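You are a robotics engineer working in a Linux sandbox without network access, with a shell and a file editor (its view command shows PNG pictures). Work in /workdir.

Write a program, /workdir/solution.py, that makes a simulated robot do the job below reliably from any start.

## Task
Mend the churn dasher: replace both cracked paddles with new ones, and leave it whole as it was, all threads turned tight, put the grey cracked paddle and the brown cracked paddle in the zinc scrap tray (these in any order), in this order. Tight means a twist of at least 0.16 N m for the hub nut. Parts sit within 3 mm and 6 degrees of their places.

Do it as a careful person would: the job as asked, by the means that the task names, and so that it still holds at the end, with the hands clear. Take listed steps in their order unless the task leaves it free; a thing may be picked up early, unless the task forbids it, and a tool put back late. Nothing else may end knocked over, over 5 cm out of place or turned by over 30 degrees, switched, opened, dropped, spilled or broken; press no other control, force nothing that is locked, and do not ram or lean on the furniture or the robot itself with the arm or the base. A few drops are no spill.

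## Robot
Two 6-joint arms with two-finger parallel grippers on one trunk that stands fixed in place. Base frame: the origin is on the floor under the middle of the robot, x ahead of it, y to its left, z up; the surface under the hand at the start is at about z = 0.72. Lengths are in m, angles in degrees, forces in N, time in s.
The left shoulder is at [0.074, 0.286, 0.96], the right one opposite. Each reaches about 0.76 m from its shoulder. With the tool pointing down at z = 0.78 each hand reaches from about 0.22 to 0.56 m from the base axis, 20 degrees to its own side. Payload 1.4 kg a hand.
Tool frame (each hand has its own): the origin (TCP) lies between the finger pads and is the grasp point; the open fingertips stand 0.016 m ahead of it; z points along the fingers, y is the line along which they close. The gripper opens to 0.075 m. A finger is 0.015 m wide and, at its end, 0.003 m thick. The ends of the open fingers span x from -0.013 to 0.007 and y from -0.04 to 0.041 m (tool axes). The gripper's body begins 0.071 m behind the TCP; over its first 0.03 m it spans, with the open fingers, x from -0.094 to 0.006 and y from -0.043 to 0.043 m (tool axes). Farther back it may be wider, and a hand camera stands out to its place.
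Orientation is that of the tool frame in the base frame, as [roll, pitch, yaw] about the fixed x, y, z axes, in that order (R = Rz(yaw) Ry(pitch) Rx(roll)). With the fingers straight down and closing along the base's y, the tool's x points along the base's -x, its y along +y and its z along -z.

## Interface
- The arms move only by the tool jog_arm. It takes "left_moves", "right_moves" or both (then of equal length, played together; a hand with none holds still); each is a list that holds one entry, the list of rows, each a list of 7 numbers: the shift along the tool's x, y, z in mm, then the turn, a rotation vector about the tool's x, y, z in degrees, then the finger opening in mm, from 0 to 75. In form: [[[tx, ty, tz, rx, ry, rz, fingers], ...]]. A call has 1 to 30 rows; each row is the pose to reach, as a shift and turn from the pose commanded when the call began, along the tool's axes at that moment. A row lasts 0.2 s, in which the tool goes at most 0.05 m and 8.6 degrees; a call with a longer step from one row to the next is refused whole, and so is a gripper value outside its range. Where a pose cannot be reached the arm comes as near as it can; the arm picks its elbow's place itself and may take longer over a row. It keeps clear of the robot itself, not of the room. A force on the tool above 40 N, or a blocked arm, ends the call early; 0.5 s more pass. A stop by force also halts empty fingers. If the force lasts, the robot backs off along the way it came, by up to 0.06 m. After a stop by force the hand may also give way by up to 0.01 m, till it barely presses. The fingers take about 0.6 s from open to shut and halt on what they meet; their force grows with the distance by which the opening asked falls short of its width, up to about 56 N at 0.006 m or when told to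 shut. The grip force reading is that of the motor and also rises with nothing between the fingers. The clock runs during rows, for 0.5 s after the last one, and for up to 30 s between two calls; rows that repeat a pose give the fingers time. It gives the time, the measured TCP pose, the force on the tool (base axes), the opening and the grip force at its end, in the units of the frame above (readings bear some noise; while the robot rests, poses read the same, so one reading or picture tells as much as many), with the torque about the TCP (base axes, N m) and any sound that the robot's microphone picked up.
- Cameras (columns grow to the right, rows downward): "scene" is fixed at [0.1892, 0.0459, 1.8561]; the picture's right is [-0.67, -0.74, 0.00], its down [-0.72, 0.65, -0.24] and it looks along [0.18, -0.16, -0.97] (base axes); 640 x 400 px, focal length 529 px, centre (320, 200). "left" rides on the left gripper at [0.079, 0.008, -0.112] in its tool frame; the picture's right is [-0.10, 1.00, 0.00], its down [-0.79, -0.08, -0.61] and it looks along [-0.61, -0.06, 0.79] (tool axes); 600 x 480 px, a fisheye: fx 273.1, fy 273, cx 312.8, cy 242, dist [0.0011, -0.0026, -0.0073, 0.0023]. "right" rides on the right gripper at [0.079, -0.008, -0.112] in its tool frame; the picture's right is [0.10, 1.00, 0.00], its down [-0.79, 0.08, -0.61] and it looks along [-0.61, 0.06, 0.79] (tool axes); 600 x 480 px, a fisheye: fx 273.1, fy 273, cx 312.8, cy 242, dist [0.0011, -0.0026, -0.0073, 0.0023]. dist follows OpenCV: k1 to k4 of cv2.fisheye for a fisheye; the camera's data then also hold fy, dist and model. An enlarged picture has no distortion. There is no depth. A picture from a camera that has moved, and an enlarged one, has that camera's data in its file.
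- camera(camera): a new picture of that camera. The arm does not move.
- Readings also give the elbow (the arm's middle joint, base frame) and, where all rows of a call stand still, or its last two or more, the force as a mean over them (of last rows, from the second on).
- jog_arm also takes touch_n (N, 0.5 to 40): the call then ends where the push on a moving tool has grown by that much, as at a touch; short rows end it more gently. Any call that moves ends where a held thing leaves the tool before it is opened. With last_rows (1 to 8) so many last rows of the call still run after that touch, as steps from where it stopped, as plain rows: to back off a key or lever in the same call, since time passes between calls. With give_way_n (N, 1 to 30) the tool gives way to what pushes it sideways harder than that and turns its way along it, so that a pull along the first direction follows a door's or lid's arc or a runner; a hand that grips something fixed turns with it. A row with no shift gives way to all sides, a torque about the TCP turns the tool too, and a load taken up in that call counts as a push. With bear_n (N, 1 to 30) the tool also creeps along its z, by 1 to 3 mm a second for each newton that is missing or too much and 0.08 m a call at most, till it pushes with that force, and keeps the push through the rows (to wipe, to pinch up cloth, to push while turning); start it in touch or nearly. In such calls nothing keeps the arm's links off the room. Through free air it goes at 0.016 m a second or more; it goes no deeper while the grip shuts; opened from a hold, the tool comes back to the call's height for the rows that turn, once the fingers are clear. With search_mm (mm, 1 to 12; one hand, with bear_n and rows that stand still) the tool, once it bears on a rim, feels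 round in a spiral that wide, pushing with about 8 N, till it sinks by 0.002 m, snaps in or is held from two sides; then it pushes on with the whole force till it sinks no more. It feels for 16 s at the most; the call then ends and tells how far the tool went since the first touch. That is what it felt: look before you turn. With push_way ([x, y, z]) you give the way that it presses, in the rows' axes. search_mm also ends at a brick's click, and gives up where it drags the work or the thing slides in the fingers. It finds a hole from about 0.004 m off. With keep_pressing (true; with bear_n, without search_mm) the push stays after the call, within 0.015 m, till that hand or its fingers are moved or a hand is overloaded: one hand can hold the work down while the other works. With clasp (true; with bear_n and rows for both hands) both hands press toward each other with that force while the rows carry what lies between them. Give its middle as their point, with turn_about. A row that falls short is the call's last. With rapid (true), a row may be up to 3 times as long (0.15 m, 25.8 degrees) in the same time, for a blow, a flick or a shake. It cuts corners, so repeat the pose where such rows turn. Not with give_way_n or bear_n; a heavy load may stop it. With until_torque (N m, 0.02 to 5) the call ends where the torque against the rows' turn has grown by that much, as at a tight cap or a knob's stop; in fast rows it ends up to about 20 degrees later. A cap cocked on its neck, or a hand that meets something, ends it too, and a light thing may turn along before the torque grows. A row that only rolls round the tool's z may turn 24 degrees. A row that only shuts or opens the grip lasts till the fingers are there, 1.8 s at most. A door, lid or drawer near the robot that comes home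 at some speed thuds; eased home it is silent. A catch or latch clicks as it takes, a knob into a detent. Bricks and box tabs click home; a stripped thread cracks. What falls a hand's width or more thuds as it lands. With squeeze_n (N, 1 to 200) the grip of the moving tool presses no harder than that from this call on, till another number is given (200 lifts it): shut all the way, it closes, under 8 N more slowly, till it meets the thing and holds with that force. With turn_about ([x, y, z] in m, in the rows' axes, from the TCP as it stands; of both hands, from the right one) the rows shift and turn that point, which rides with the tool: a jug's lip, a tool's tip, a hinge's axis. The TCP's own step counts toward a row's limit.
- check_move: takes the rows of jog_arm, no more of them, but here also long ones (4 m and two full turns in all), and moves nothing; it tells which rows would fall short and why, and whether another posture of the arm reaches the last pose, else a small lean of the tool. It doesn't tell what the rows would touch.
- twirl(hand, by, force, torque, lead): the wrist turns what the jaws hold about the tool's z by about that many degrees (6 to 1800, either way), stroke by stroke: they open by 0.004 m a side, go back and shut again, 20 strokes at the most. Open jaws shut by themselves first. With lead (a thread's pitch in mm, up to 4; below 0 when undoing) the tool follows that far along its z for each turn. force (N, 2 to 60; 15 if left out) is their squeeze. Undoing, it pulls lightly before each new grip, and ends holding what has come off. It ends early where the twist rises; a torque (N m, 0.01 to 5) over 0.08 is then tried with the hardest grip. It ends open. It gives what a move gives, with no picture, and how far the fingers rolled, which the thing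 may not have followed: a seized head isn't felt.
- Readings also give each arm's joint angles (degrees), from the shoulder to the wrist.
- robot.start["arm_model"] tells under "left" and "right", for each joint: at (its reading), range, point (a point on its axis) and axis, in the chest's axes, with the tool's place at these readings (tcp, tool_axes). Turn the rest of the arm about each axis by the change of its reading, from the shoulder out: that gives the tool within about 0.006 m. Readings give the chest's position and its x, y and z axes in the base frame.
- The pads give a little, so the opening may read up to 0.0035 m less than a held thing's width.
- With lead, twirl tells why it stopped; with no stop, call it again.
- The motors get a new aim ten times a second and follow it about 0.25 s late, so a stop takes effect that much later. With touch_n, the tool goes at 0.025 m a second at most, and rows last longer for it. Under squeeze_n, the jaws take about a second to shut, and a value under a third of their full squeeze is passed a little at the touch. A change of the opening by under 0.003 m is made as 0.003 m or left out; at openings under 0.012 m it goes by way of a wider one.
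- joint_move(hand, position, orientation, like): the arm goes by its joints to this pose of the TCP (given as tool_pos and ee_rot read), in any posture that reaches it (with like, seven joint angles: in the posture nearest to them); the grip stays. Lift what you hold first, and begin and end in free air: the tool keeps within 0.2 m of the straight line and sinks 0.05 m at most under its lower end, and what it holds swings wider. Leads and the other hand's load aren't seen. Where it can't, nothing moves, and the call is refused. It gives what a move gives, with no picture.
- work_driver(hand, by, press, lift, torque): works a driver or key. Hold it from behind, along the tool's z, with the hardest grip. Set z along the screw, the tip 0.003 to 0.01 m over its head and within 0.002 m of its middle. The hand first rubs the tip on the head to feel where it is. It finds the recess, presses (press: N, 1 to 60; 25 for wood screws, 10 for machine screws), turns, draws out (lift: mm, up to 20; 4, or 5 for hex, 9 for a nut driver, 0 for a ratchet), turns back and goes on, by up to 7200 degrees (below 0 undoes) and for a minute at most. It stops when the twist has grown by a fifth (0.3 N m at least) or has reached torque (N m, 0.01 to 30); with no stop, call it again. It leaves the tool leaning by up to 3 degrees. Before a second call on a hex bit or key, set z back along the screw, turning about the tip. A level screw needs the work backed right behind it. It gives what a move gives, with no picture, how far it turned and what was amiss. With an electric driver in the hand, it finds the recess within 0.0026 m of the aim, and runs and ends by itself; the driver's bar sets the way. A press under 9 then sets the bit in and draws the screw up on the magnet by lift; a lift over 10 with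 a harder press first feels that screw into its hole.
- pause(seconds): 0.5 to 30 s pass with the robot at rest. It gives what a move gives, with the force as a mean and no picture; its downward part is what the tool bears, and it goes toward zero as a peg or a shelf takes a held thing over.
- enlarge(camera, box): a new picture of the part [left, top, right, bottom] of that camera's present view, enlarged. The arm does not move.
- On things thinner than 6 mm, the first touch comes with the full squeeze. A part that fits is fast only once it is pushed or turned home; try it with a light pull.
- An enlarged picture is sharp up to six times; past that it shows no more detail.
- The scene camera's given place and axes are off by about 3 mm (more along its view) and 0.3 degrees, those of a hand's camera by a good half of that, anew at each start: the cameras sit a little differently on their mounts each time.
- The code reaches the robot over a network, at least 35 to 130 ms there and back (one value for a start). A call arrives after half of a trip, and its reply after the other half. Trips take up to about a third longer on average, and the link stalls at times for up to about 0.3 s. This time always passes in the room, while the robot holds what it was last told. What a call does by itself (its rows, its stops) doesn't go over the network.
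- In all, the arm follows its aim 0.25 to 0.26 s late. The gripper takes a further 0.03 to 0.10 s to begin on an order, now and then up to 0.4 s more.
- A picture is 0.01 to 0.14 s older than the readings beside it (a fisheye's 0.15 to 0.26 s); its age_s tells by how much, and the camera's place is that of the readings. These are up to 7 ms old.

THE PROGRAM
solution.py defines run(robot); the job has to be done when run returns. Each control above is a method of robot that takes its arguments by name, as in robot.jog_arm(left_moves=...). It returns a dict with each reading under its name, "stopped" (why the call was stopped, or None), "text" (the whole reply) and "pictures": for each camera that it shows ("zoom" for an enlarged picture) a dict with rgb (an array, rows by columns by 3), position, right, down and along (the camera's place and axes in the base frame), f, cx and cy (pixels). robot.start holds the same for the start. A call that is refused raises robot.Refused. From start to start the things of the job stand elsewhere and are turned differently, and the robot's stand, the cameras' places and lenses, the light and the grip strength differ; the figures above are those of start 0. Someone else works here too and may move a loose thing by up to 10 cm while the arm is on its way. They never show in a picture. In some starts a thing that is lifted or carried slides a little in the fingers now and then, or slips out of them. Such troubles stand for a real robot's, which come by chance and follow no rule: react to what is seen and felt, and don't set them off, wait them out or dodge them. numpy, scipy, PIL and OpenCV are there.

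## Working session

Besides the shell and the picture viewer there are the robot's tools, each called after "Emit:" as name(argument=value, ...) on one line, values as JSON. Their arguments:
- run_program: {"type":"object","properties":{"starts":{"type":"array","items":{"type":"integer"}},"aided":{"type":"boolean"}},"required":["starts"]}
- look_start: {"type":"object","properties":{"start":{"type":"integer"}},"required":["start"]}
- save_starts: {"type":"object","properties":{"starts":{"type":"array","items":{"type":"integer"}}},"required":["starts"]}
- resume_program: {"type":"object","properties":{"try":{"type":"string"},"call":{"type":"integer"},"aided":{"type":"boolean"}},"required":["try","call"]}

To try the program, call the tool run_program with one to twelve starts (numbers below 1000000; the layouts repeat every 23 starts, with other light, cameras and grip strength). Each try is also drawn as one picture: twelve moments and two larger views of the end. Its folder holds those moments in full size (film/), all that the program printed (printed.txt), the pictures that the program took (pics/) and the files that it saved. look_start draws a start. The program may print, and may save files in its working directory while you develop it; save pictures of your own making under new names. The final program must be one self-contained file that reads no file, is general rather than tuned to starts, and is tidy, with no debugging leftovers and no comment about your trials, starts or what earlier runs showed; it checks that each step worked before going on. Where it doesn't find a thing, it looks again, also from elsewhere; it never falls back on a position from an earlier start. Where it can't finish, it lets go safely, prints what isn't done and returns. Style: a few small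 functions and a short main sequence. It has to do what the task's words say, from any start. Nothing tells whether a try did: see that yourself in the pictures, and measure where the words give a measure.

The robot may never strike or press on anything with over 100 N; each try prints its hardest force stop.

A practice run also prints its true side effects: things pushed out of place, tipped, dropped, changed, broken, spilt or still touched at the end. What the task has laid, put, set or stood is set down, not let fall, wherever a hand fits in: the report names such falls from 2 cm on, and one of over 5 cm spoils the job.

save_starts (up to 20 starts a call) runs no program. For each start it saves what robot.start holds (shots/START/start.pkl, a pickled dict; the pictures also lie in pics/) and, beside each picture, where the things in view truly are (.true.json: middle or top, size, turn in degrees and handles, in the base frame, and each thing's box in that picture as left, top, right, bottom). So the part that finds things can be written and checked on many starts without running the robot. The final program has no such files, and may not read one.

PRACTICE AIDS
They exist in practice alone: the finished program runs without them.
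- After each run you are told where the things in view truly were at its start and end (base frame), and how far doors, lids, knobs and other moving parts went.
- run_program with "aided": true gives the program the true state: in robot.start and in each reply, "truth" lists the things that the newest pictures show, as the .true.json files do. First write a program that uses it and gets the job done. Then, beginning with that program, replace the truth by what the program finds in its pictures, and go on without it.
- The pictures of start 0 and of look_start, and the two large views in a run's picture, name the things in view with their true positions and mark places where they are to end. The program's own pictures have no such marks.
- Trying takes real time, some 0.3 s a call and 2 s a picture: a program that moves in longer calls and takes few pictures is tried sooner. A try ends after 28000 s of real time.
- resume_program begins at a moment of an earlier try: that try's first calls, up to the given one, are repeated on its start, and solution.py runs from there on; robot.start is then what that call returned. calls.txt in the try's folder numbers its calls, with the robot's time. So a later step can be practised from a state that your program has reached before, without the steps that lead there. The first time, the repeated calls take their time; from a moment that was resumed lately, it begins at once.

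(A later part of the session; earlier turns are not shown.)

View /workdir/v/a.png

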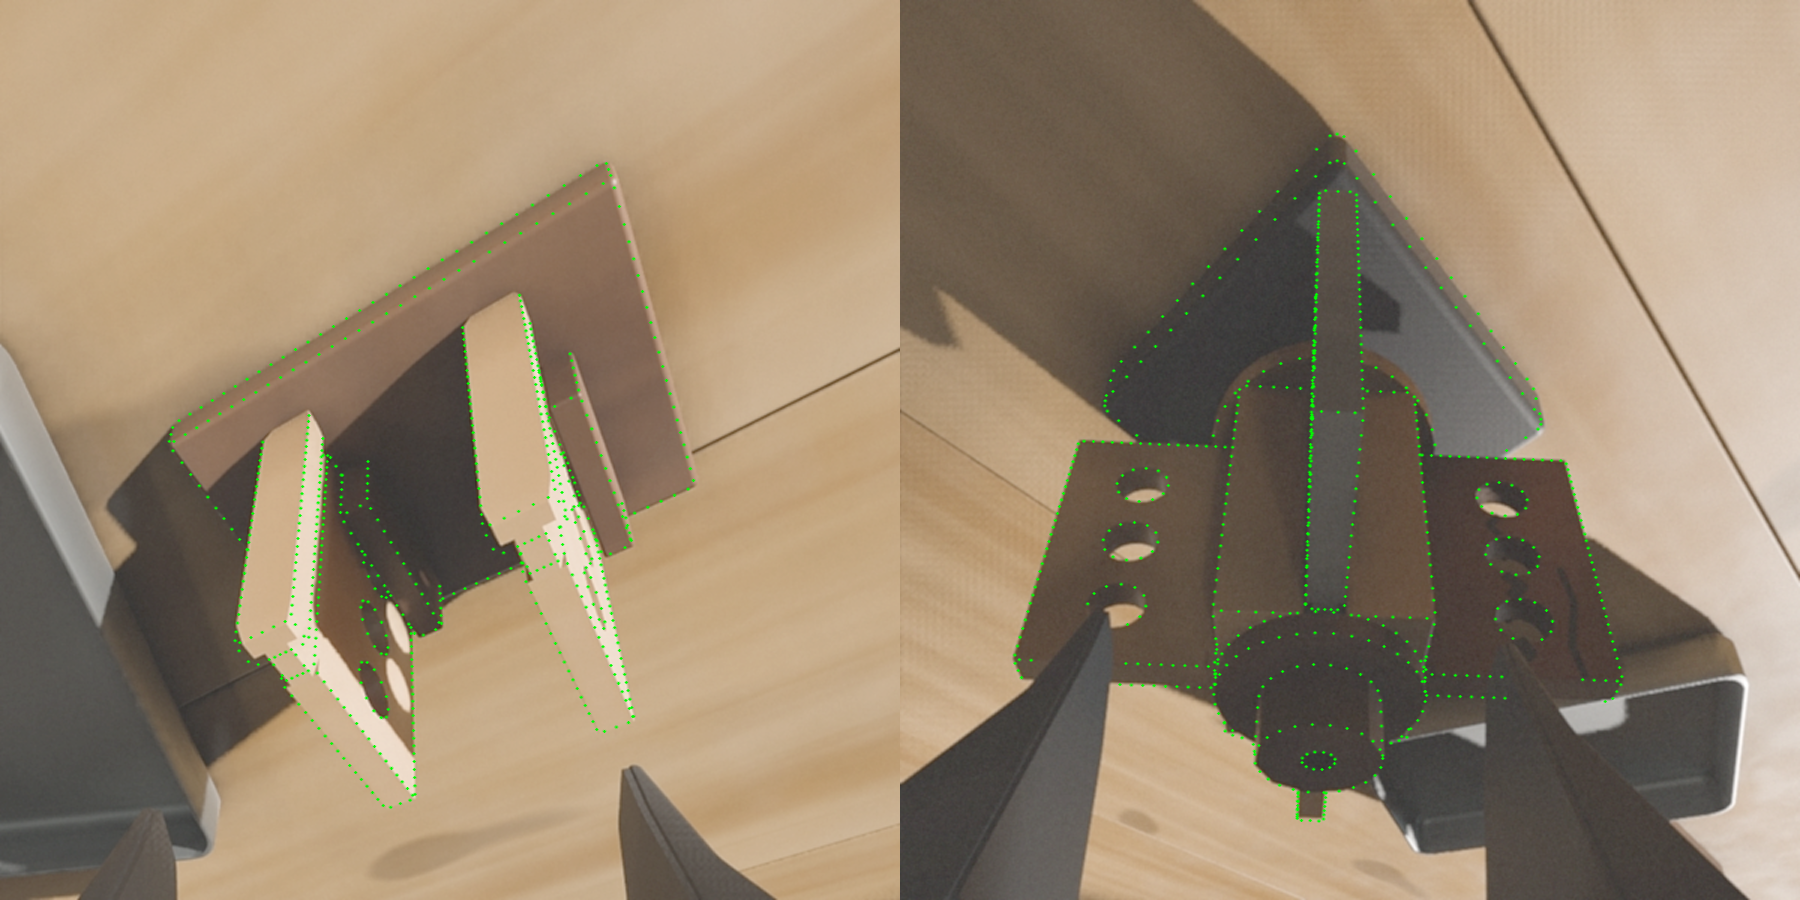

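```bash
cd /workdir; ls; ls dev runs; wc -l dev/p*.py dev/dbg.py; cat dev/p1_geo.py
```

```text
dev
pics
runs
shots
solution.py
start0
v
dev:
ba.py
dbg.py
dev.txt
e1.py
e2.py
e3.py
e4.py
e5.py
items.pkl
items2.pkl
kin.py
lib0.py
mont.py
p1_geo.py
p2_vis.py
p3_arm.py
t1.py
t2.py
t3.py
t4.py
vis0.py

runs:
003_start13
003_start18
004_start3
005_start3
006_start3
007_start3
008_start1
008_start11
008_start13
008_start19
008_start21
008_start6
  186 dev/p1_geo.py
  147 dev/p2_vis.py
  185 dev/p3_arm.py
   25 dev/dbg.py
  543 total
"""Mends the churn dasher, then lays the cracked paddles in the scrap tray.

Things are found by fitting their edges to the pictures. Each look through a
hand's camera also refines that arm's calibration. Lengths are in m, angles in
degrees, and a pose is a 4 x 4 matrix.
"""
from collections import namedtuple
from itertools import product

import cv2
import numpy as np
from numpy.linalg import inv, norm, solve
from scipy.spatial import ConvexHull
from scipy.spatial.transform import Rotation

TABLE = 0.72
HUB_TOP, STUD_TOP = 0.1345, 0.150
NUT_HEIGHT, NUT_FLANGE, NUT_PITCH = 0.024, 0.0065, 0.00125
UP = np.array([0.0, 0.0, 1.0])


class Trouble(Exception):
    """A step did not work."""


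# ---------------------------------------------------------------- poses

def shift(x=0.0, y=0.0, z=0.0):
    pose = np.eye(4)
    pose[:3, 3] = x, y, z
    return pose


def turn(axis, degrees):
    pose, (i, j) = np.eye(4), {"x": (1, 2), "y": (2, 0), "z": (0, 1)}[axis]
    c, s = np.cos(np.radians(degrees)), np.sin(np.radians(degrees))
    pose[[i, i, j, j], [i, j, i, j]] = c, -s, s, c
    return pose


def to_pose(vector):
    """The pose for a shift and a rotation vector (radians)."""
    pose = shift(*vector[:3])
    pose[:3, :3] = cv2.Rodrigues(np.array(vector[3:], float))[0]
    return pose


def to_vector(pose):
    return np.r_[pose[:3, 3], Rotation.from_matrix(pose[:3, :3]).as_rotvec()]


def moved(pose, points):
    return np.asarray(points) @ pose[:3, :3].T + pose[:3, 3]


def about(point, rotation):
    return shift(*point) @ rotation @ shift(*-np.asarray(point))


def heading(pose):
    return np.degrees(np.arctan2(pose[1, 0], pose[0, 0]))


def apart(a, b):
    """The distance and the angle between two poses."""
    gap = to_vector(inv(a) @ b)
    return norm(gap[:3]), np.degrees(norm(gap[3:]))


def spread(shifts, degrees):
    """A pose's covariance from its deviations along and about each axis."""
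    return np.diag(np.r_[np.ones(3) * shifts, np.ones(3) * np.radians(degrees)] ** 2)


def adjoint(pose):
    """Takes a small motion given in the frame `pose` to the parent frame."""
    axes = pose[:3, :3]
    return np.block([[axes, np.cross(pose[:3, 3], axes.T).T], [np.zeros((3, 3)), axes]])


def hand_pose(point, yaw, lean):
    """Fingers down, camera toward `yaw`, the wrist leaning to the camera's side."""
    return shift(*point) @ turn("z", yaw) @ turn("x", 180) @ turn("y", -lean)


# ---------------------------------------------------------------- shapes

# marks: rows of a point on an edge, the edge's direction and its two faces' normals
# smooth: marks that show only on the outline; solids: convex bodies that hide marks
Shape = namedtuple("Shape", "marks smooth solids")


def solid(corners):
    planes = np.unique(ConvexHull(corners).equations.round(6), axis=0)
    return Shape(np.zeros((0, 4, 3)), np.zeros(0, bool), [planes])


def prism(outline, bottom, top, edges="top bottom sides", round_=False, pace=0.004):
    outline = np.c_[outline, np.zeros(len(outline))]
    sides = np.roll(outline, -1, 0) - outline
    normals = np.cross(sides, UP) / norm(sides, axis=1)[:, None]
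    marks, smooth = [], []
    for k, (corner, side, normal) in enumerate(zip(outline, sides, normals)):
        lines = {"top": (corner + top * UP, side, UP),
                 "bottom": (corner + bottom * UP, side, -UP),
                 "sides": (corner + bottom * UP, (top - bottom) * UP, normals[k - 1])}
        for name in edges.split():
            start, line, other = lines[name]
            count = max(1, round(norm(line) / pace))
            marks += [(start + line * (i + 0.5) / count, line / norm(line), normal, other)
                      for i in range(count)]
            smooth += [round_ and name == "sides"] * count
    body = outline[::2] if len(outline) > 20 else outline
    solids = solid(np.r_[body + bottom * UP, body + top * UP]).solids
    return Shape(np.array(marks).reshape(-1, 4, 3), np.array(smooth, bool), solids)


def ring(radius, count=12):
    """The edge of a hole in a face that looks up."""
    points = np.c_[circle(1, count), np.zeros(count)]
    marks = [(radius * point, np.cross(UP, point), UP, UP) for point in points]
    return Shape(np.array(marks), np.zeros(count, bool), [])


def circle(radius, count):
    angles = np.arange(count) * 2 * np.pi / count
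    return radius * np.c_[np.cos(angles), np.sin(angles)]


def strip(x0, x1, width):
    return [(x0, -width / 2), (x1, -width / 2), (x1, width / 2), (x0, width / 2)]


def rounded(length, width, radius):
    centres = np.array(strip(radius - length / 2, length / 2 - radius, width - 2 * radius))
    arc = circle(radius, 12)
    return [centres[k] + arc[(6 + 3 * k + i) % 12] for k in range(4) for i in range(4)]


def put(pose, shape):
    marks = shape.marks @ pose[:3, :3].T
    marks[:, 0] += pose[:3, 3]
    return Shape(marks, shape.smooth, [planes @ inv(pose) for planes in shape.solids])


def join(*shapes):
    return Shape(np.concatenate([shape.marks for shape in shapes]),
                 np.concatenate([shape.smooth for shape in shapes]),
                 [planes for shape in shapes for planes in shape.solids])


def blank(shape):
    """The shape as something that only hides other things."""
    return Shape(shape.marks[:0], shape.smooth[:0], shape.solids)


# A paddle's frame is at its middle, with its T-shaped tongue toward -x.
PADDLE = join(
    prism(strip(-0.0325, -0.0255, 0.015), -0.040, 0.045, "top sides", pace=0.003),
    prism(strip(-0.0255, -0.0185, 0.006), -0.045, 0.045, "top bottom"),
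    prism(strip(-0.0185, 0.0325, 0.009), -0.045, 0.045, pace=0.003),
    *[put(shift(0.0095, -side * 0.0045, z) @ turn("x", side * 90), ring(0.0078))
      for side in (-1, 1) for z in (-0.025, 0, 0.025)])
NUT = join(
    prism(circle(0.027, 40), 0, NUT_FLANGE, round_=True),
    prism(circle(0.0157, 24), NUT_FLANGE, NUT_HEIGHT, round_=True),
    put(shift(z=NUT_HEIGHT), ring(0.0041)), put(turn("x", 180), ring(0.0041)))
HUB = join(
    prism(rounded(0.109, 0.109, 0.004), 0, 0.018, round_=True, pace=0.008),
    prism(circle(0.0363, 40), 0.038, 0.044, "top"),
    prism(circle(0.004, 10), HUB_TOP, STUD_TOP, "top sides", round_=True, pace=0.002),
    put(turn("z", 45), prism(strip(-0.026, 0.026, 0.052), 0.044, HUB_TOP)))
REST = join(
    prism(strip(-0.0416, 0.0416, 0.128), 0, 0.011),
    *[put(shift(y=y + side), prism(strip(-0.0115, 0.0355, 0.0085), 0.011, 0.033, "top sides"))
      for y in (-0.03, 0.03) for side in (-0.0094, 0.0094)])
TRAY = join(
    prism(rounded(0.2, 0.15, 0.012), 0, 0.03, round_=True, pace=0.006)._replace(solids=[]),
    blank(prism(rounded(0.196, 0.146, 0.012), 0, 0.028)))
FINGER = solid([(0.006, 0, 0.016), (-0.002, 0, 0.016), (0.006, 0.003, 0.016),
                (0.008, 0, -0.07), (0.008, 0.02, -0.06), (-0.08, 0, -0.07), (-0.08, 0.01, -0.07)])

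SLOTS = [turn("z", 45 + 90 * k) @ shift(0.0457, 0, 0.089) for k in range(4)]
REST_SLOTS = [shift(0, y, 0.0565) for y in (-0.03, 0.03)]
NUT_SEAT = shift(z=HUB_TOP)
STANDING = shift(z=0.045)
```

```bash
cd /workdir; cat dev/p2_vis.py dev/p3_arm.py dev/dbg.py
```

```text
# ---------------------------------------------------------------- pictures

Fit = namedtuple("Fit", "pose score covariance")


def picture_pose(picture):
    pose = shift(*picture["position"])
    axes = np.c_[picture["right"], picture["down"], picture["along"]]
    pose[:3, :3] = Rotation.from_matrix(axes).as_matrix()
    return pose


def in_sight(shape, eye):
    """The marks of a shape that can be seen from `eye`, given in the shape's frame."""
    points = shape.marks[:, 0]
    facing = np.einsum("nkd,nd->nk", shape.marks[:, 2:], eye - points) > 0
    shown = np.where(shape.smooth, facing[:, 0] != facing[:, 1], facing.any(1))
    planes = np.concatenate(shape.solids)
    firsts = np.cumsum([0] + [len(s) for s in shape.solids[:-1]])
    near = points[shown] @ planes[:, :3].T + planes[:, 3] + 2e-4
    fall = near - (planes[:, :3] @ eye + planes[:, 3] + 2e-4)
    crossing = near / np.where(np.abs(fall) < 1e-12, -1e-12, fall)
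    enters = np.maximum.reduceat(np.where(fall > 1e-12, crossing, 0), firsts, axis=1)
    leaves = np.minimum.reduceat(np.where(fall > 1e-12, 1, crossing), firsts, axis=1)
    return shape.marks[shown][(enters.clip(0) >= leaves.clip(None, 1)).all(1)]


class View:
    """A picture without distortion, its camera's pose and what hides things in it."""

    def __init__(self, picture, pose, cover=None):
        self.rgb, self.pose, self.cover = picture["rgb"], pose, cover
        self.focal, self.centre = picture["f"], np.array([picture["cx"], picture["cy"]]) - 0.5
        self.size = np.array(self.rgb.shape[1::-1])
        self.image = cv2.GaussianBlur(np.log(self.rgb.astype(np.float32) + 12), (0, 0), 0.8)
        self.maps = {}

    def pixels(self, points):
        return points[:, :2] / points[:, 2:].clip(0.01) * self.focal + self.centre

    def marks(self, shape, pose):
        if self.cover:
            shape = join(shape, put(inv(pose), self.cover))
        return in_sight(shape, (inv(pose) @ self.pose)[:3, 3])

    def project(self, marks, pose, border=4):
        """The marks in the camera's frame, their pixels and the edges' normals there."""
        seen = inv(self.pose) @ pose
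        points = moved(seen, marks[:, 0])
        pixels = self.pixels(points)
        along = self.pixels(points + 1e-3 * marks[:, 1] @ seen[:3, :3].T) - pixels
        length = norm(along, axis=1) + 1e-9
        keep = ((pixels > border) & (pixels < self.size - 1 - border)).all(1)
        keep &= (points[:, 2] > 0.02) & (length * points[:, 2] > 2.5e-4 * self.focal)
        return points[keep], pixels[keep], (along[:, ::-1] * (1, -1) / length[:, None])[keep]

    def edges(self, pixels, normals, reach):
        """How far along each normal the picture's edge lies, and how clear it is."""
        step = max(1.0, reach / 3)
        count = int(3 * reach / step) + 4
        across = np.arange(-count, count + 1) * step
        along = normals[:, ::-1] * (1, -1)
        grid = (pixels[:, None, None] + normals[:, None, None] * across[:, None, None]
                + along[:, None, None] * np.arange(-3, 4)[:, None]).astype(np.float32)
        colours = cv2.remap(self.image, grid.reshape(len(pixels), -1, 2), None, cv2.INTER_LINEAR,
                            borderMode=cv2.BORDER_REPLICATE).reshape(*grid.shape[:3], 3).mean(2)
        change = norm(colours[:, 2:] - colours[:, :-2], axis=2)
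        before, here, after = change[:, :-2], change[:, 1:-1], change[:, 2:]
        peak = (here >= before) & (here > after)
        bend = np.where(peak, before - 2 * here + after, -1)
        offsets = across[2:-2] + step * 0.5 * (before - after) / bend
        grain = 0.04 + 1.5 * np.percentile(change, 30, axis=1)[:, None]
        weights = peak * here ** 2 / (here ** 2 + grain ** 2) * np.exp(-0.5 * (offsets / reach) ** 2)
        total = weights.sum(1)
        return (weights * offsets).sum(1) / (total + 1e-9), total / (total + 0.3), weights.max(1)

    def fit(self, shape, pose, prior, reaches=(8, 6, 4, 3, 2, 2, 1.5, 1.2, 1, 1)):
        """Draws the shape's pose onto the picture's edges; `prior` is its covariance."""
        start, stiffness = inv(pose), inv(prior)
        for k, reach in enumerate(reaches):
            if k % 4 == 0:
                marks = self.marks(shape, pose)
            points, pixels, normals = self.project(marks, pose)
            if len(points) < 20:
                return Fit(pose, 0.0, prior)
            offsets, weights, clear = self.edges(pixels, normals, reach)
            slope = np.c_[normals, -(normals * points[:, :2]).sum(1) / points[:, 2]]
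            slope *= self.focal / points[:, 2:]
            jacobian = np.c_[slope, np.cross(points, slope)] @ adjoint(inv(self.pose) @ pose)
            weighted = jacobian.T * weights / (5 * reach ** 2)
            information = weighted @ jacobian + stiffness
            pull = weighted @ offsets - stiffness @ to_vector(start @ pose)
            pose = pose @ to_pose(solve(information, pull))
        return Fit(pose, clear.sum() / (len(clear) + 10), inv(information))

    def edge_maps(self, cell):
        """Coarse maps of edge strength for twelve directions."""
        if cell not in self.maps:
            smooth = cv2.GaussianBlur(self.image, (0, 0), 0.45 * cell)
            dx, dy = cv2.Scharr(smooth, -1, 1, 0) / 16, cv2.Scharr(smooth, -1, 0, 1) / 16
            xx, yy, xy = (dx * dx).sum(2), (dy * dy).sum(2), (dx * dy).sum(2)
            strength = np.sqrt(np.hypot(xx - yy, 2 * xy))
            strength /= strength + 0.03 + cv2.blur(strength, (8 * cell, 8 * cell))
            angle = np.arctan2(2 * xy, xx - yy)
            maps = [cv2.GaussianBlur(strength * np.cos(angle - k * np.pi / 6).clip(0) ** 2,
                                     (0, 0), 0.6 * cell)[::cell, ::cell] for k in range(12)]
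            self.maps[cell] = np.pad(maps - np.mean(maps, 0), ((0, 0), (60, 60), (60, 60)))
        return self.maps[cell]

    def slide(self, shape, pose, reach, cell):
        """Slides the shape's outline over the picture; gives the best match and its pixel shift."""
        points, pixels, normals = self.project(self.marks(shape, pose), pose, -10 * cell)
        if len(points) < 20:
            return -1.0, np.zeros(2)
        some = np.linspace(0, len(points) - 1, min(len(points), 160)).astype(int)
        maps, span = self.edge_maps(cell), min(48, int(reach / cell) + 1)
        windows = np.lib.stride_tricks.sliding_window_view(maps, (2 * span + 1,) * 2, (1, 2))
        way = np.round(np.arctan2(normals[some, 1], normals[some, 0]) * 12 / np.pi).astype(int) % 12
        left, top = (np.round(pixels[some] / cell).astype(int) + 60 - span).T
        match = windows[way, top, left].sum(0) / (len(some) + 10)
        best = np.unravel_index(match.argmax(), match.shape)
        return match[best], (np.array(best[::-1]) - span) * cell

    def search(self, shape, stances, spots, pace, keep=4):
        """The likeliest poses of a thing on the table, each within `pace` of one of the spots."""
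        middle, found = shape.marks[:, 0].mean(0), []
        cell = int(np.clip(0.0025 * self.focal / norm(self.pose[:3, 3] - (*spots[0], TABLE)), 2, 6))
        for spot, stance in product(spots, stances):
            pose = shift(*spot, TABLE) @ stance
            point = moved(pose, middle)
            seen = moved(inv(self.pose), point)
            if seen[2] < 0.05:
                continue
            match, offset = self.slide(shape, pose, 0.7 * pace * self.focal / seen[2], cell)
            ray = self.pose[:3, :3] @ (seen + (*offset * seen[2] / self.focal, 0))
            if ray[2] < -0.02:
                there = self.pose[:3, 3] + ray * (point[2] - self.pose[2, 3]) / ray[2]
                found.append((match, shift(*there - point) @ pose))
        poses = []
        for _, pose in sorted(found, key=lambda entry: -entry[0]):
            if not any(np.less(apart(pose, other), (0.01, 12)).all() for other in poses):
                poses.append(pose)
            if len(poses) == keep:
                break
        return poses


# ---------------------------------------------------------------- arms

JOINTS = [0, 1, 3, 4, 5, 6]
FLAT = [0, 1, 5]
PLAY = spread(0.0007, 0.2)
Sight = namedtuple("Sight", "thing read joints seen covariance")


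class Dropped(Trouble):
    """What a hand held has left it."""


class Arm:
    """One arm. Its poses are true ones: the readings corrected by the calibration."""

    def __init__(self, robot, side, state):
        self.robot, self.side, self.state = robot, side, state
        model, chest = robot.start["arm_model"][side], robot.start["chest position"]
        self.home, self.limits = np.array(model["at"])[JOINTS], np.array(model["range"])[JOINTS]
        self.points = np.array(model["point"])[JOINTS] + chest
        self.axes = np.array(model["axis"])[JOINTS]
        self.axes /= norm(self.axes, axis=1)[:, None]
        self.tool = shift(*np.add(model["tcp"], chest))
        self.tool[:3, :3] = Rotation.from_matrix(np.transpose(model["tool_axes"])).as_matrix()
        self.lens = robot.start["pictures"][side]
        self.given_mount = inv(self.read()) @ picture_pose(self.lens)
        self.offsets, self.mount, self.sights = np.zeros(6), self.given_mount, []
        self.aim, self.opening, self.holds = self.read(), 75, None

    def reading(self, name):
        return np.array(self.state[f"{self.side}_{name}"], float)

    def read(self):
        pose = shift(*self.reading("tool_pos"))
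        pose[:3, :3] = Rotation.from_euler("xyz", self.reading("ee_rot"), degrees=True).as_matrix()
        return pose

    def joints(self):
        return self.reading("joint angles")[JOINTS]

    def forward(self, joints):
        """The tool's pose for these joint angles, and its Jacobian in the tool's frame."""
        pose, columns = np.eye(4), []
        for point, axis, angle in zip(self.points, self.axes, np.radians(joints - self.home)):
            columns.append((moved(pose, point), pose[:3, :3] @ axis))
            joint = to_pose((0, 0, 0, *axis * angle))
            joint[:3, 3] = point - joint[:3, :3] @ point
            pose = pose @ joint
        pose = pose @ self.tool
        points, axes = np.transpose(columns, (1, 0, 2))
        return pose, np.c_[np.cross(axes, pose[:3, 3] - points) @ pose[:3, :3], axes @ pose[:3, :3]].T

    def inverse(self, pose, margin=3):
        """The joint readings for a pose, or None where it is out of reach."""
        low, high = (self.limits + np.outer([1, 1, 6, 1, 1, 1], (margin, -margin))).T
        low, high = low + self.offsets.clip(0), high + self.offsets.clip(None, 0)
        joints = np.array([0, 30, 90, 45, 90, 0.0])
        way = pose[:2, 3] - self.points[0, :2]
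        joints[0] = np.degrees(np.arctan2(way[1], way[0])) * self.axes[0, 2]
        weights = np.array([5, 5, 5, 1, 1, 1.0])
        for _ in range(25):
            here, jacobian = self.forward(joints)
            gap, jacobian = to_vector(inv(here) @ pose) * weights, jacobian * weights[:, None]
            if norm(gap) < 2e-4:
                return joints - self.offsets
            step = np.degrees(solve(jacobian.T @ jacobian + 1e-4 * np.eye(6), jacobian.T @ gap))
            before, joints = joints, np.clip(joints + step / max(1, abs(step).max() / 40), low, high)
            if abs(joints - before).max() < 1e-3:
                break
        return None

    def reaches(self, *poses):
        return all(self.inverse(pose, margin=5) is not None for pose in poses)

    def error(self, joints):
        return inv(self.forward(joints)[0]) @ self.forward(joints + self.offsets)[0]

    def pose(self):
        return self.read() @ self.error(self.joints())

    def calibrate(self, thing, view, fit):
        """Refits the joints' offsets and the camera's mount to all sights of upright things."""
        self.sights.append(Sight(thing, self.read(), self.joints(), inv(view.pose) @ fit.pose,
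                                 fit.covariance))
        things = list({id(sight.thing): sight.thing for sight in self.sights}.values())
        deviations = np.r_[np.radians([0.5, 0.7, 0.7, 2.5, 2.5, 4]), [0.0015] * 3,
                           np.radians([0.2] * 3), [0.005, 0.005, 0.012] * len(things)]
        values = np.zeros(len(deviations))
        for _ in range(3):
            information, pull = np.diag(deviations ** -2.0), -values / deviations ** 2
            for sight in self.sights:
                first = 12 + 3 * [thing is sight.thing for thing in things].index(True)
                x, y, yaw = values[first:first + 3]
                self.offsets = np.degrees(values[:6])
                self.mount = self.given_mount @ to_pose(values[6:12])
                from_tool = adjoint(inv(self.mount @ sight.seen))
                jacobian = np.zeros((6, len(values)))
                jacobian[:, :6] = from_tool @ self.forward(sight.joints + self.offsets)[1]
                jacobian[:, 6:12] = adjoint(inv(sight.seen))
                jacobian[FLAT, range(first, first + 3)] = -1
                seen = sight.read @ self.error(sight.joints) @ self.mount @ sight.seen
                gap = to_vector(inv(seen) @ sight.thing @ to_pose((x, y, 0, 0, 0, yaw)))
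                weighted = jacobian.T @ inv(sight.covariance + from_tool @ PLAY @ from_tool.T)
                information, pull = information + weighted @ jacobian, pull + weighted @ gap
            values = values + solve(information, pull)
        self.offsets, self.mount = np.degrees(values[:6]), self.given_mount @ to_pose(values[6:12])
        return self.pose() @ self.mount @ self.sights[-1].seen

    def view(self, points):
        """An enlarged picture from the hand's camera that shows these points."""
        pose = self.pose() @ self.mount
        rays = moved(inv(pose), points)
        off_axis = norm(rays[:, :2], axis=1)[:, None] + 1e-9
        angles = np.arctan2(off_axis, rays[:, 2:]).clip(0, 0.8)
        pixels = rays[:, :2] / off_axis * angles * self.lens["f"] + (self.lens["cx"], self.lens["cy"])
        middle, half = (pixels.min(0) + pixels.max(0)) / 2, max(40, np.ptp(pixels, axis=0).max() / 2)
        size = self.lens["rgb"].shape[1::-1]
        box = [int(v) for v in np.r_[np.clip(middle - half, 0, size), np.clip(middle + half, 0, size)]]
        picture = self.robot.enlarge(camera=self.side, box=box)["pictures"]["zoom"]
        finger = put(shift(y=self.reading("opening") / 2), FINGER)
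        fingers = join(finger, put(np.diag([1.0, -1, 1, 1]), finger))
        return View(picture, pose, put(self.pose(), fingers))

    def play(self, aims, openings=None, **options):
        """Runs the hand through these aims, given as readings; tells why it stopped early."""
        openings = openings or [self.opening] * len(aims)
        for first in range(0, len(aims), 30):
            batch = list(zip(aims, openings))[first:first + 30]
            rows = [[*map(float, to_vector(inv(self.aim) @ aim) * np.repeat([1000, 180 / np.pi], 3)),
                     float(opening)] for aim, opening in batch]
            reply = self.robot.jog_arm(**{f"{self.side}_moves": [rows]}, **options)
            self.state.update(reply)
            self.aim, self.opening = batch[-1]
            if self.holds and self.reading("opening") < self.holds - 0.004:
                self.aim, self.holds = self.read(), None
                raise Dropped(f"a part slipped out of the {self.side} hand")
            if reply["stopped"]:
                self.aim = self.read()
                return reply["stopped"]
        return None

    def path(self, pose, speed, straight):
        """Aims that lead to a pose, in a straight line or joint by joint, easing in and out."""
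        joints = self.inverse(pose, margin=0.5)
        if joints is None:
            raise Trouble(f"the {self.side} arm cannot reach {pose[:3, 3].round(3)}")
        start, goal = self.joints(), pose @ inv(self.error(joints))
        gap = to_vector(inv(self.aim) @ goal)
        distance, angle = norm(gap[:3]), max(np.degrees(norm(gap[3:])), abs(joints - start).max())
        count = int(np.ceil(max(distance / (0.2 * speed), angle / 5.5, 1)))
        while True:
            parts = np.arange(1, count + 1) / count
            parts = 0.5 * parts + 0.25 * (1 - np.cos(np.pi * parts))
            if straight:
                aims = [self.aim @ to_pose(gap * part) for part in parts]
            else:
                slip = to_vector(inv(self.forward(start)[0]) @ self.aim)
                aims = [self.forward(start + (joints - start) * part)[0] @ to_pose(slip * (1 - part))
                        for part in parts[:-1]] + [goal]
            steps = [apart(a, b) for a, b in zip([self.aim] + aims, aims)]
            if np.less(steps, (0.048, 8.3)).all():
                return aims
            count += 1

    def push(self, pose, speed=0.04, **options):
        """Moves the aim to a pose, whatever the hand bears against."""
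        return self.play(self.path(pose, speed, True), **options)

    def move(self, pose, speed=0.1, straight=True, within=None):
        """Moves through free air; with `within`, corrects until the hand is that close."""
        for _ in range(4):
            self.aim = self.read()
            stopped = self.play(self.path(pose, speed, straight))
            if stopped:
                raise Trouble(f"the {self.side} arm was stopped: {stopped}")
            distance, angle = apart(self.pose(), pose)
            if within is None or distance + 0.001 * angle < within:
                return
            straight = True

    def fingers(self, opening, **options):
        self.holds = None
        self.play([self.aim], [opening], **options)


import pickle as _pk, time as _time, os as _os
np.set_printoptions(precision=4,suppress=True,linewidth=170)
_LOG=open('dev.txt','w'); _T0=_time.time()
def L(*a):
    print(*a,file=_LOG,flush=True)
def draw(view,items,z=1.5):
    im=cv2.resize((255*(view.rgb[:,:,::-1]/255.)**.6).astype(np.uint8),None,fx=z,fy=z,interpolation=cv2.INTER_CUBIC)
    for (s,T),col in zip(items,[(0,255,0),(0,255,255),(255,0,255),(255,255,0)]*5):
        for a in view.project(view.marks(s,T),T)[1]: cv2.circle(im,tuple(np.round(((a+.5)*z-.5)*8).astype(int)),7,col,-1,cv2.LINE_AA,3)
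    return im
def fmt(T):
    e=Rotation.from_matrix(T[:3,:3]).as_euler('xyz',degrees=True); return '[%.1f %.1f %.1f | %.1f %.1f %.1f]'%(*T[:3,3]*1e3,*e)
def fv(T):
    v=to_vector(T); return '(%.1f %.1f %.1f | %.1f %.1f %.1f)'%(*v[:3]*1e3,*np.degrees(v[3:]))
def tru(state,name,near=None):
    t=[t for t in state.get('truth',[]) if name in t['name'] and 'centre' in t and 'rest' not in t['name']]
    if near is not None and t: t=[min(t,key=lambda t:norm(np.array(t['centre'])-near))]
    return [(x['centre'],x['yaw'],x['tilt']) for x in t]
def show(a,tag=''):
    s=a.state; L(tag,'t',s['time_s'],fmt(a.pose()),'F',a.reading('force'),'M',a.reading('ft_torque'),'op',a.reading('opening'),a.reading('grip_force'),'q',a.joints(),s['stopped'] or '',s.get('sound',''))
_N=[0]
def keep(view,tag,**k):
    _N[0]+=1; _pk.dump(dict(rgb=view.rgb,f=view.focal,c=view.centre,pose=view.pose,cover=view.cover and tuple(view.cover),**k),open('v%03d_%s.pkl'%(_N[0],tag),'wb'))
```

View /workdir/start0/pics/000_scene.png

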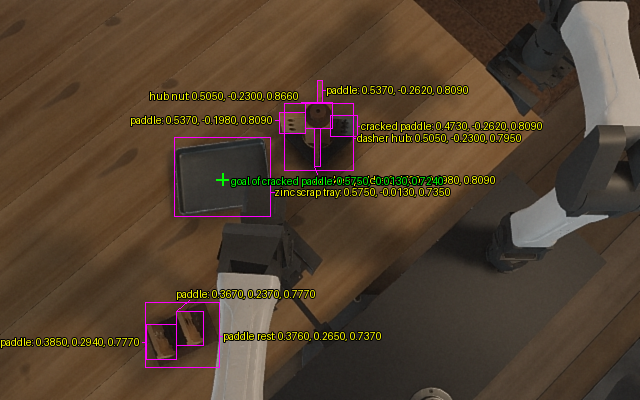

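```bash
cd /workdir; cat dev/t4.py; ls runs/008_start11 runs/008_start11/pics | head -60; cat dev/e5.py; cat shots/11/pics/*scene*.true.json | head -c 2500
```

```text
exec(open('p1_geo.py').read()+open('p2_vis.py').read()+open('p3_arm.py').read()+open('dbg.py').read())
import pickle,time,types
items,g=pickle.load(open('items2.pkl','rb'))
D=join(HUB,put(NUT_SEAT,NUT),*[put(s,PADDLE) for s in SLOTS]);R=join(REST,*[put(s,PADDLE) for s in REST_SLOTS])
ims=[]
for st in (11,19,6):
    start=pickle.load(open(f'../shots/{st}/start.pkl','rb'));robot=types.SimpleNamespace(start=start);state=dict(start)
    arms={h:Arm(robot,h,state) for h in('left','right')};thing={}
    for it in items:
        if it['st']!=st or it['cam']=='scene' or it['k'] in(7,10): continue
        a=arms[it['cam']];state.update(it['read']);t0=time.time()
        finger=put(shift(y=.0375),FINGER);cov=put(a.pose(),join(finger,put(np.diag([1.,-1,1,1]),finger)))
        v=View(it['p'],a.pose()@a.mount,cov);S=R if it['isr'] else D;W=thing.setdefault(it['cam'],it['W'])
        A=adjoint(inv(W)@a.pose());pr=A@spread(.005,4)@A.T
        c=v.search(S,[turn('z',heading(W)+d) for d in(-8,-4,0,4,8)],[W[:2,3]],.04)
        f=max((v.fit(S,p,pr) for p in c),key=lambda f:f.score);t1=time.time()
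        P=a.calibrate(W,v,f)
        print(st,it['k'],round(f.score,2),fv(inv(it['M'])@inv(v.pose)@f.pose),'cal',fv(inv(W)@P),np.round(a.offsets,1),'%.2f %.2f'%(t1-t0,time.time()-t1))
        if st==19 and it['k'] in(2,6): ims.append(draw(v,[(S,f.pose)]))
cv2.imwrite('../v/a.png',np.hstack(ims))
t0=time.time();print(a.inverse(hand_pose((.5,-.3,.88),120,20)),a.inverse(hand_pose((.6,-.3,.98),120,20)),time.time()-t0)
runs/008_start11:
calls.txt
film
film.png
log.pkl
pics
printed.txt
solution.py

runs/008_start11/pics:
000_left.json
000_left.png
000_right.json
000_right.png
000_scene.json
000_scene.png
001_zoom.json
001_zoom.png
002_zoom.json
002_zoom.png
004_zoom.json
004_zoom.png
007_zoom.json
007_zoom.png
009_zoom.json
009_zoom.png
012_zoom.json
012_zoom.png
014_zoom.json
014_zoom.png
017_zoom.json
017_zoom.png
019_zoom.json
019_zoom.png
022_zoom.json
022_zoom.png
024_zoom.json
024_zoom.png
def turn(b,h,deg,dz=0,per=12,**k):
    n=int(np.ceil(abs(deg)/per))
    rows=[[0,0,dz*i/n,0,0,deg*i/n,b.grip[h]] for i in range(1,n+1)]
    return b.jog(h,rows,**k)
def run(robot):
    b=Bot(robot); tr=robot.start['truth']; t0=time.time()
    nut=np.array(things(tr,'hub nut')[0]['centre']); P=[t for t in things(tr,'paddle') if t['centre'][1]>0]
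    rest=(np.array(P[0]['centre'])+P[1]['centre'])/2; ryaw=P[0]['yaw']
    b.zoom('scene',nut-[0,0,0.06],45); b.zoom('scene',rest,45)
    b.go('left',down([rest[0]-0.03,rest[1],0.90],180+ryaw-25,-20),fix=0)
    b.zoom('left',rest,100)
    b.go('left',down([rest[0]-0.03,rest[1],0.90],180+ryaw+25,-20),fix=0)
    b.zoom('left',rest,100)
    for yaw,tilt,r,z in ((180,-20,0.03,0.96),(180,-20,0.0,0.91),(225,-20,0.05,0.90),(270,-10,0.0,0.91),(180,-45,0.06,0.90),(135,-20,0.05,0.90),(90,-10,0,0.91)):
        b.go('right',down([nut[0]+r*np.cos(np.radians(yaw)),nut[1]+r*np.sin(np.radians(yaw)),z],yaw,tilt),fix=0); b.show('right')
        b.zoom('right',nut-[0,0,0.06],120)
    print('real',time.time()-t0)
    b.go('right',down([0.43,-0.3,0.93],100,0),fix=1); b.show('right')
    for per in (24,16):
        for sg in (-1,1):
            r=turn(b,'right',sg*144,per=per); b.show('right',str(per))
    print(r['text']); print('real',time.time()-t0)
{"time_s": 0.0, "things": [{"name": "paddle", "centre": [0.52, 0.263, 0.777], "size": [0.065, 0.015, 0.09], "yaw": 31.0, "tilt": 0, "foot_top_z": [0.732, 0.821], "box": [320, 104, 341, 133]}, {"name": "paddle", "centre": [0.587, -0.312, 0.809], "size": [0.065, 0.015, 0.09], "yaw": -45.0, "tilt": 0, "foot_top_z": [0.764, 0.854], "box": [398, 330, 418, 346]}, {"name": "paddle", "centre": [0.587, -0.248, 0.809], "size": [0.065, 0.015, 0.09], "yaw": 45.0, "tilt": 0, "foot_top_z": [0.764, 0.854], "box": [388, 293, 408, 315]}, {"name": "paddle", "centre": [0.552, 0.212, 0.777], "size": [0.065, 0.015, 0.09], "yaw": 31.0, "tilt": 0, "foot_top_z": [0.732, 0.821], "box": [334, 120, 357, 149]}, {"name": "hub nut", "centre": [0.555, -0.28, 0.866], "size": [0.054, 0.054, 0.024], "yaw": -90.0, "tilt": 0, "foot_top_z": [0.854, 0.878], "box": [377, 312, 400, 337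]}, {"name": "cracked paddle", "centre": [0.523, -0.312, 0.809], "size": [0.065, 0.015, 0.09], "yaw": -135.0, "tilt": 0, "foot_top_z": [0.764, 0.854], "box": [364, 329, 383, 354]}, {"name": "cracked paddle", "centre": [0.523, -0.248, 0.809], "size": [0.065, 0.015, 0.09], "yaw": 135.0, "tilt": 0, "foot_top_z": [0.764, 0.854], "box": [356, 301, 380, 319]}, {"name": "scrap tray", "top": [0.463, -0.068, 0.724], "size": [0.194, 0.144], "yaw": 152.0}, {"name": "paddle rest", "centre": [0.536, 0.237, 0.737], "size": [0.13, 0.084, 0.034], "yaw": -59.0, "tilt": 0, "foot_top_z": [0.72, 0.754], "box": [311, 107, 363, 160]}]}
```

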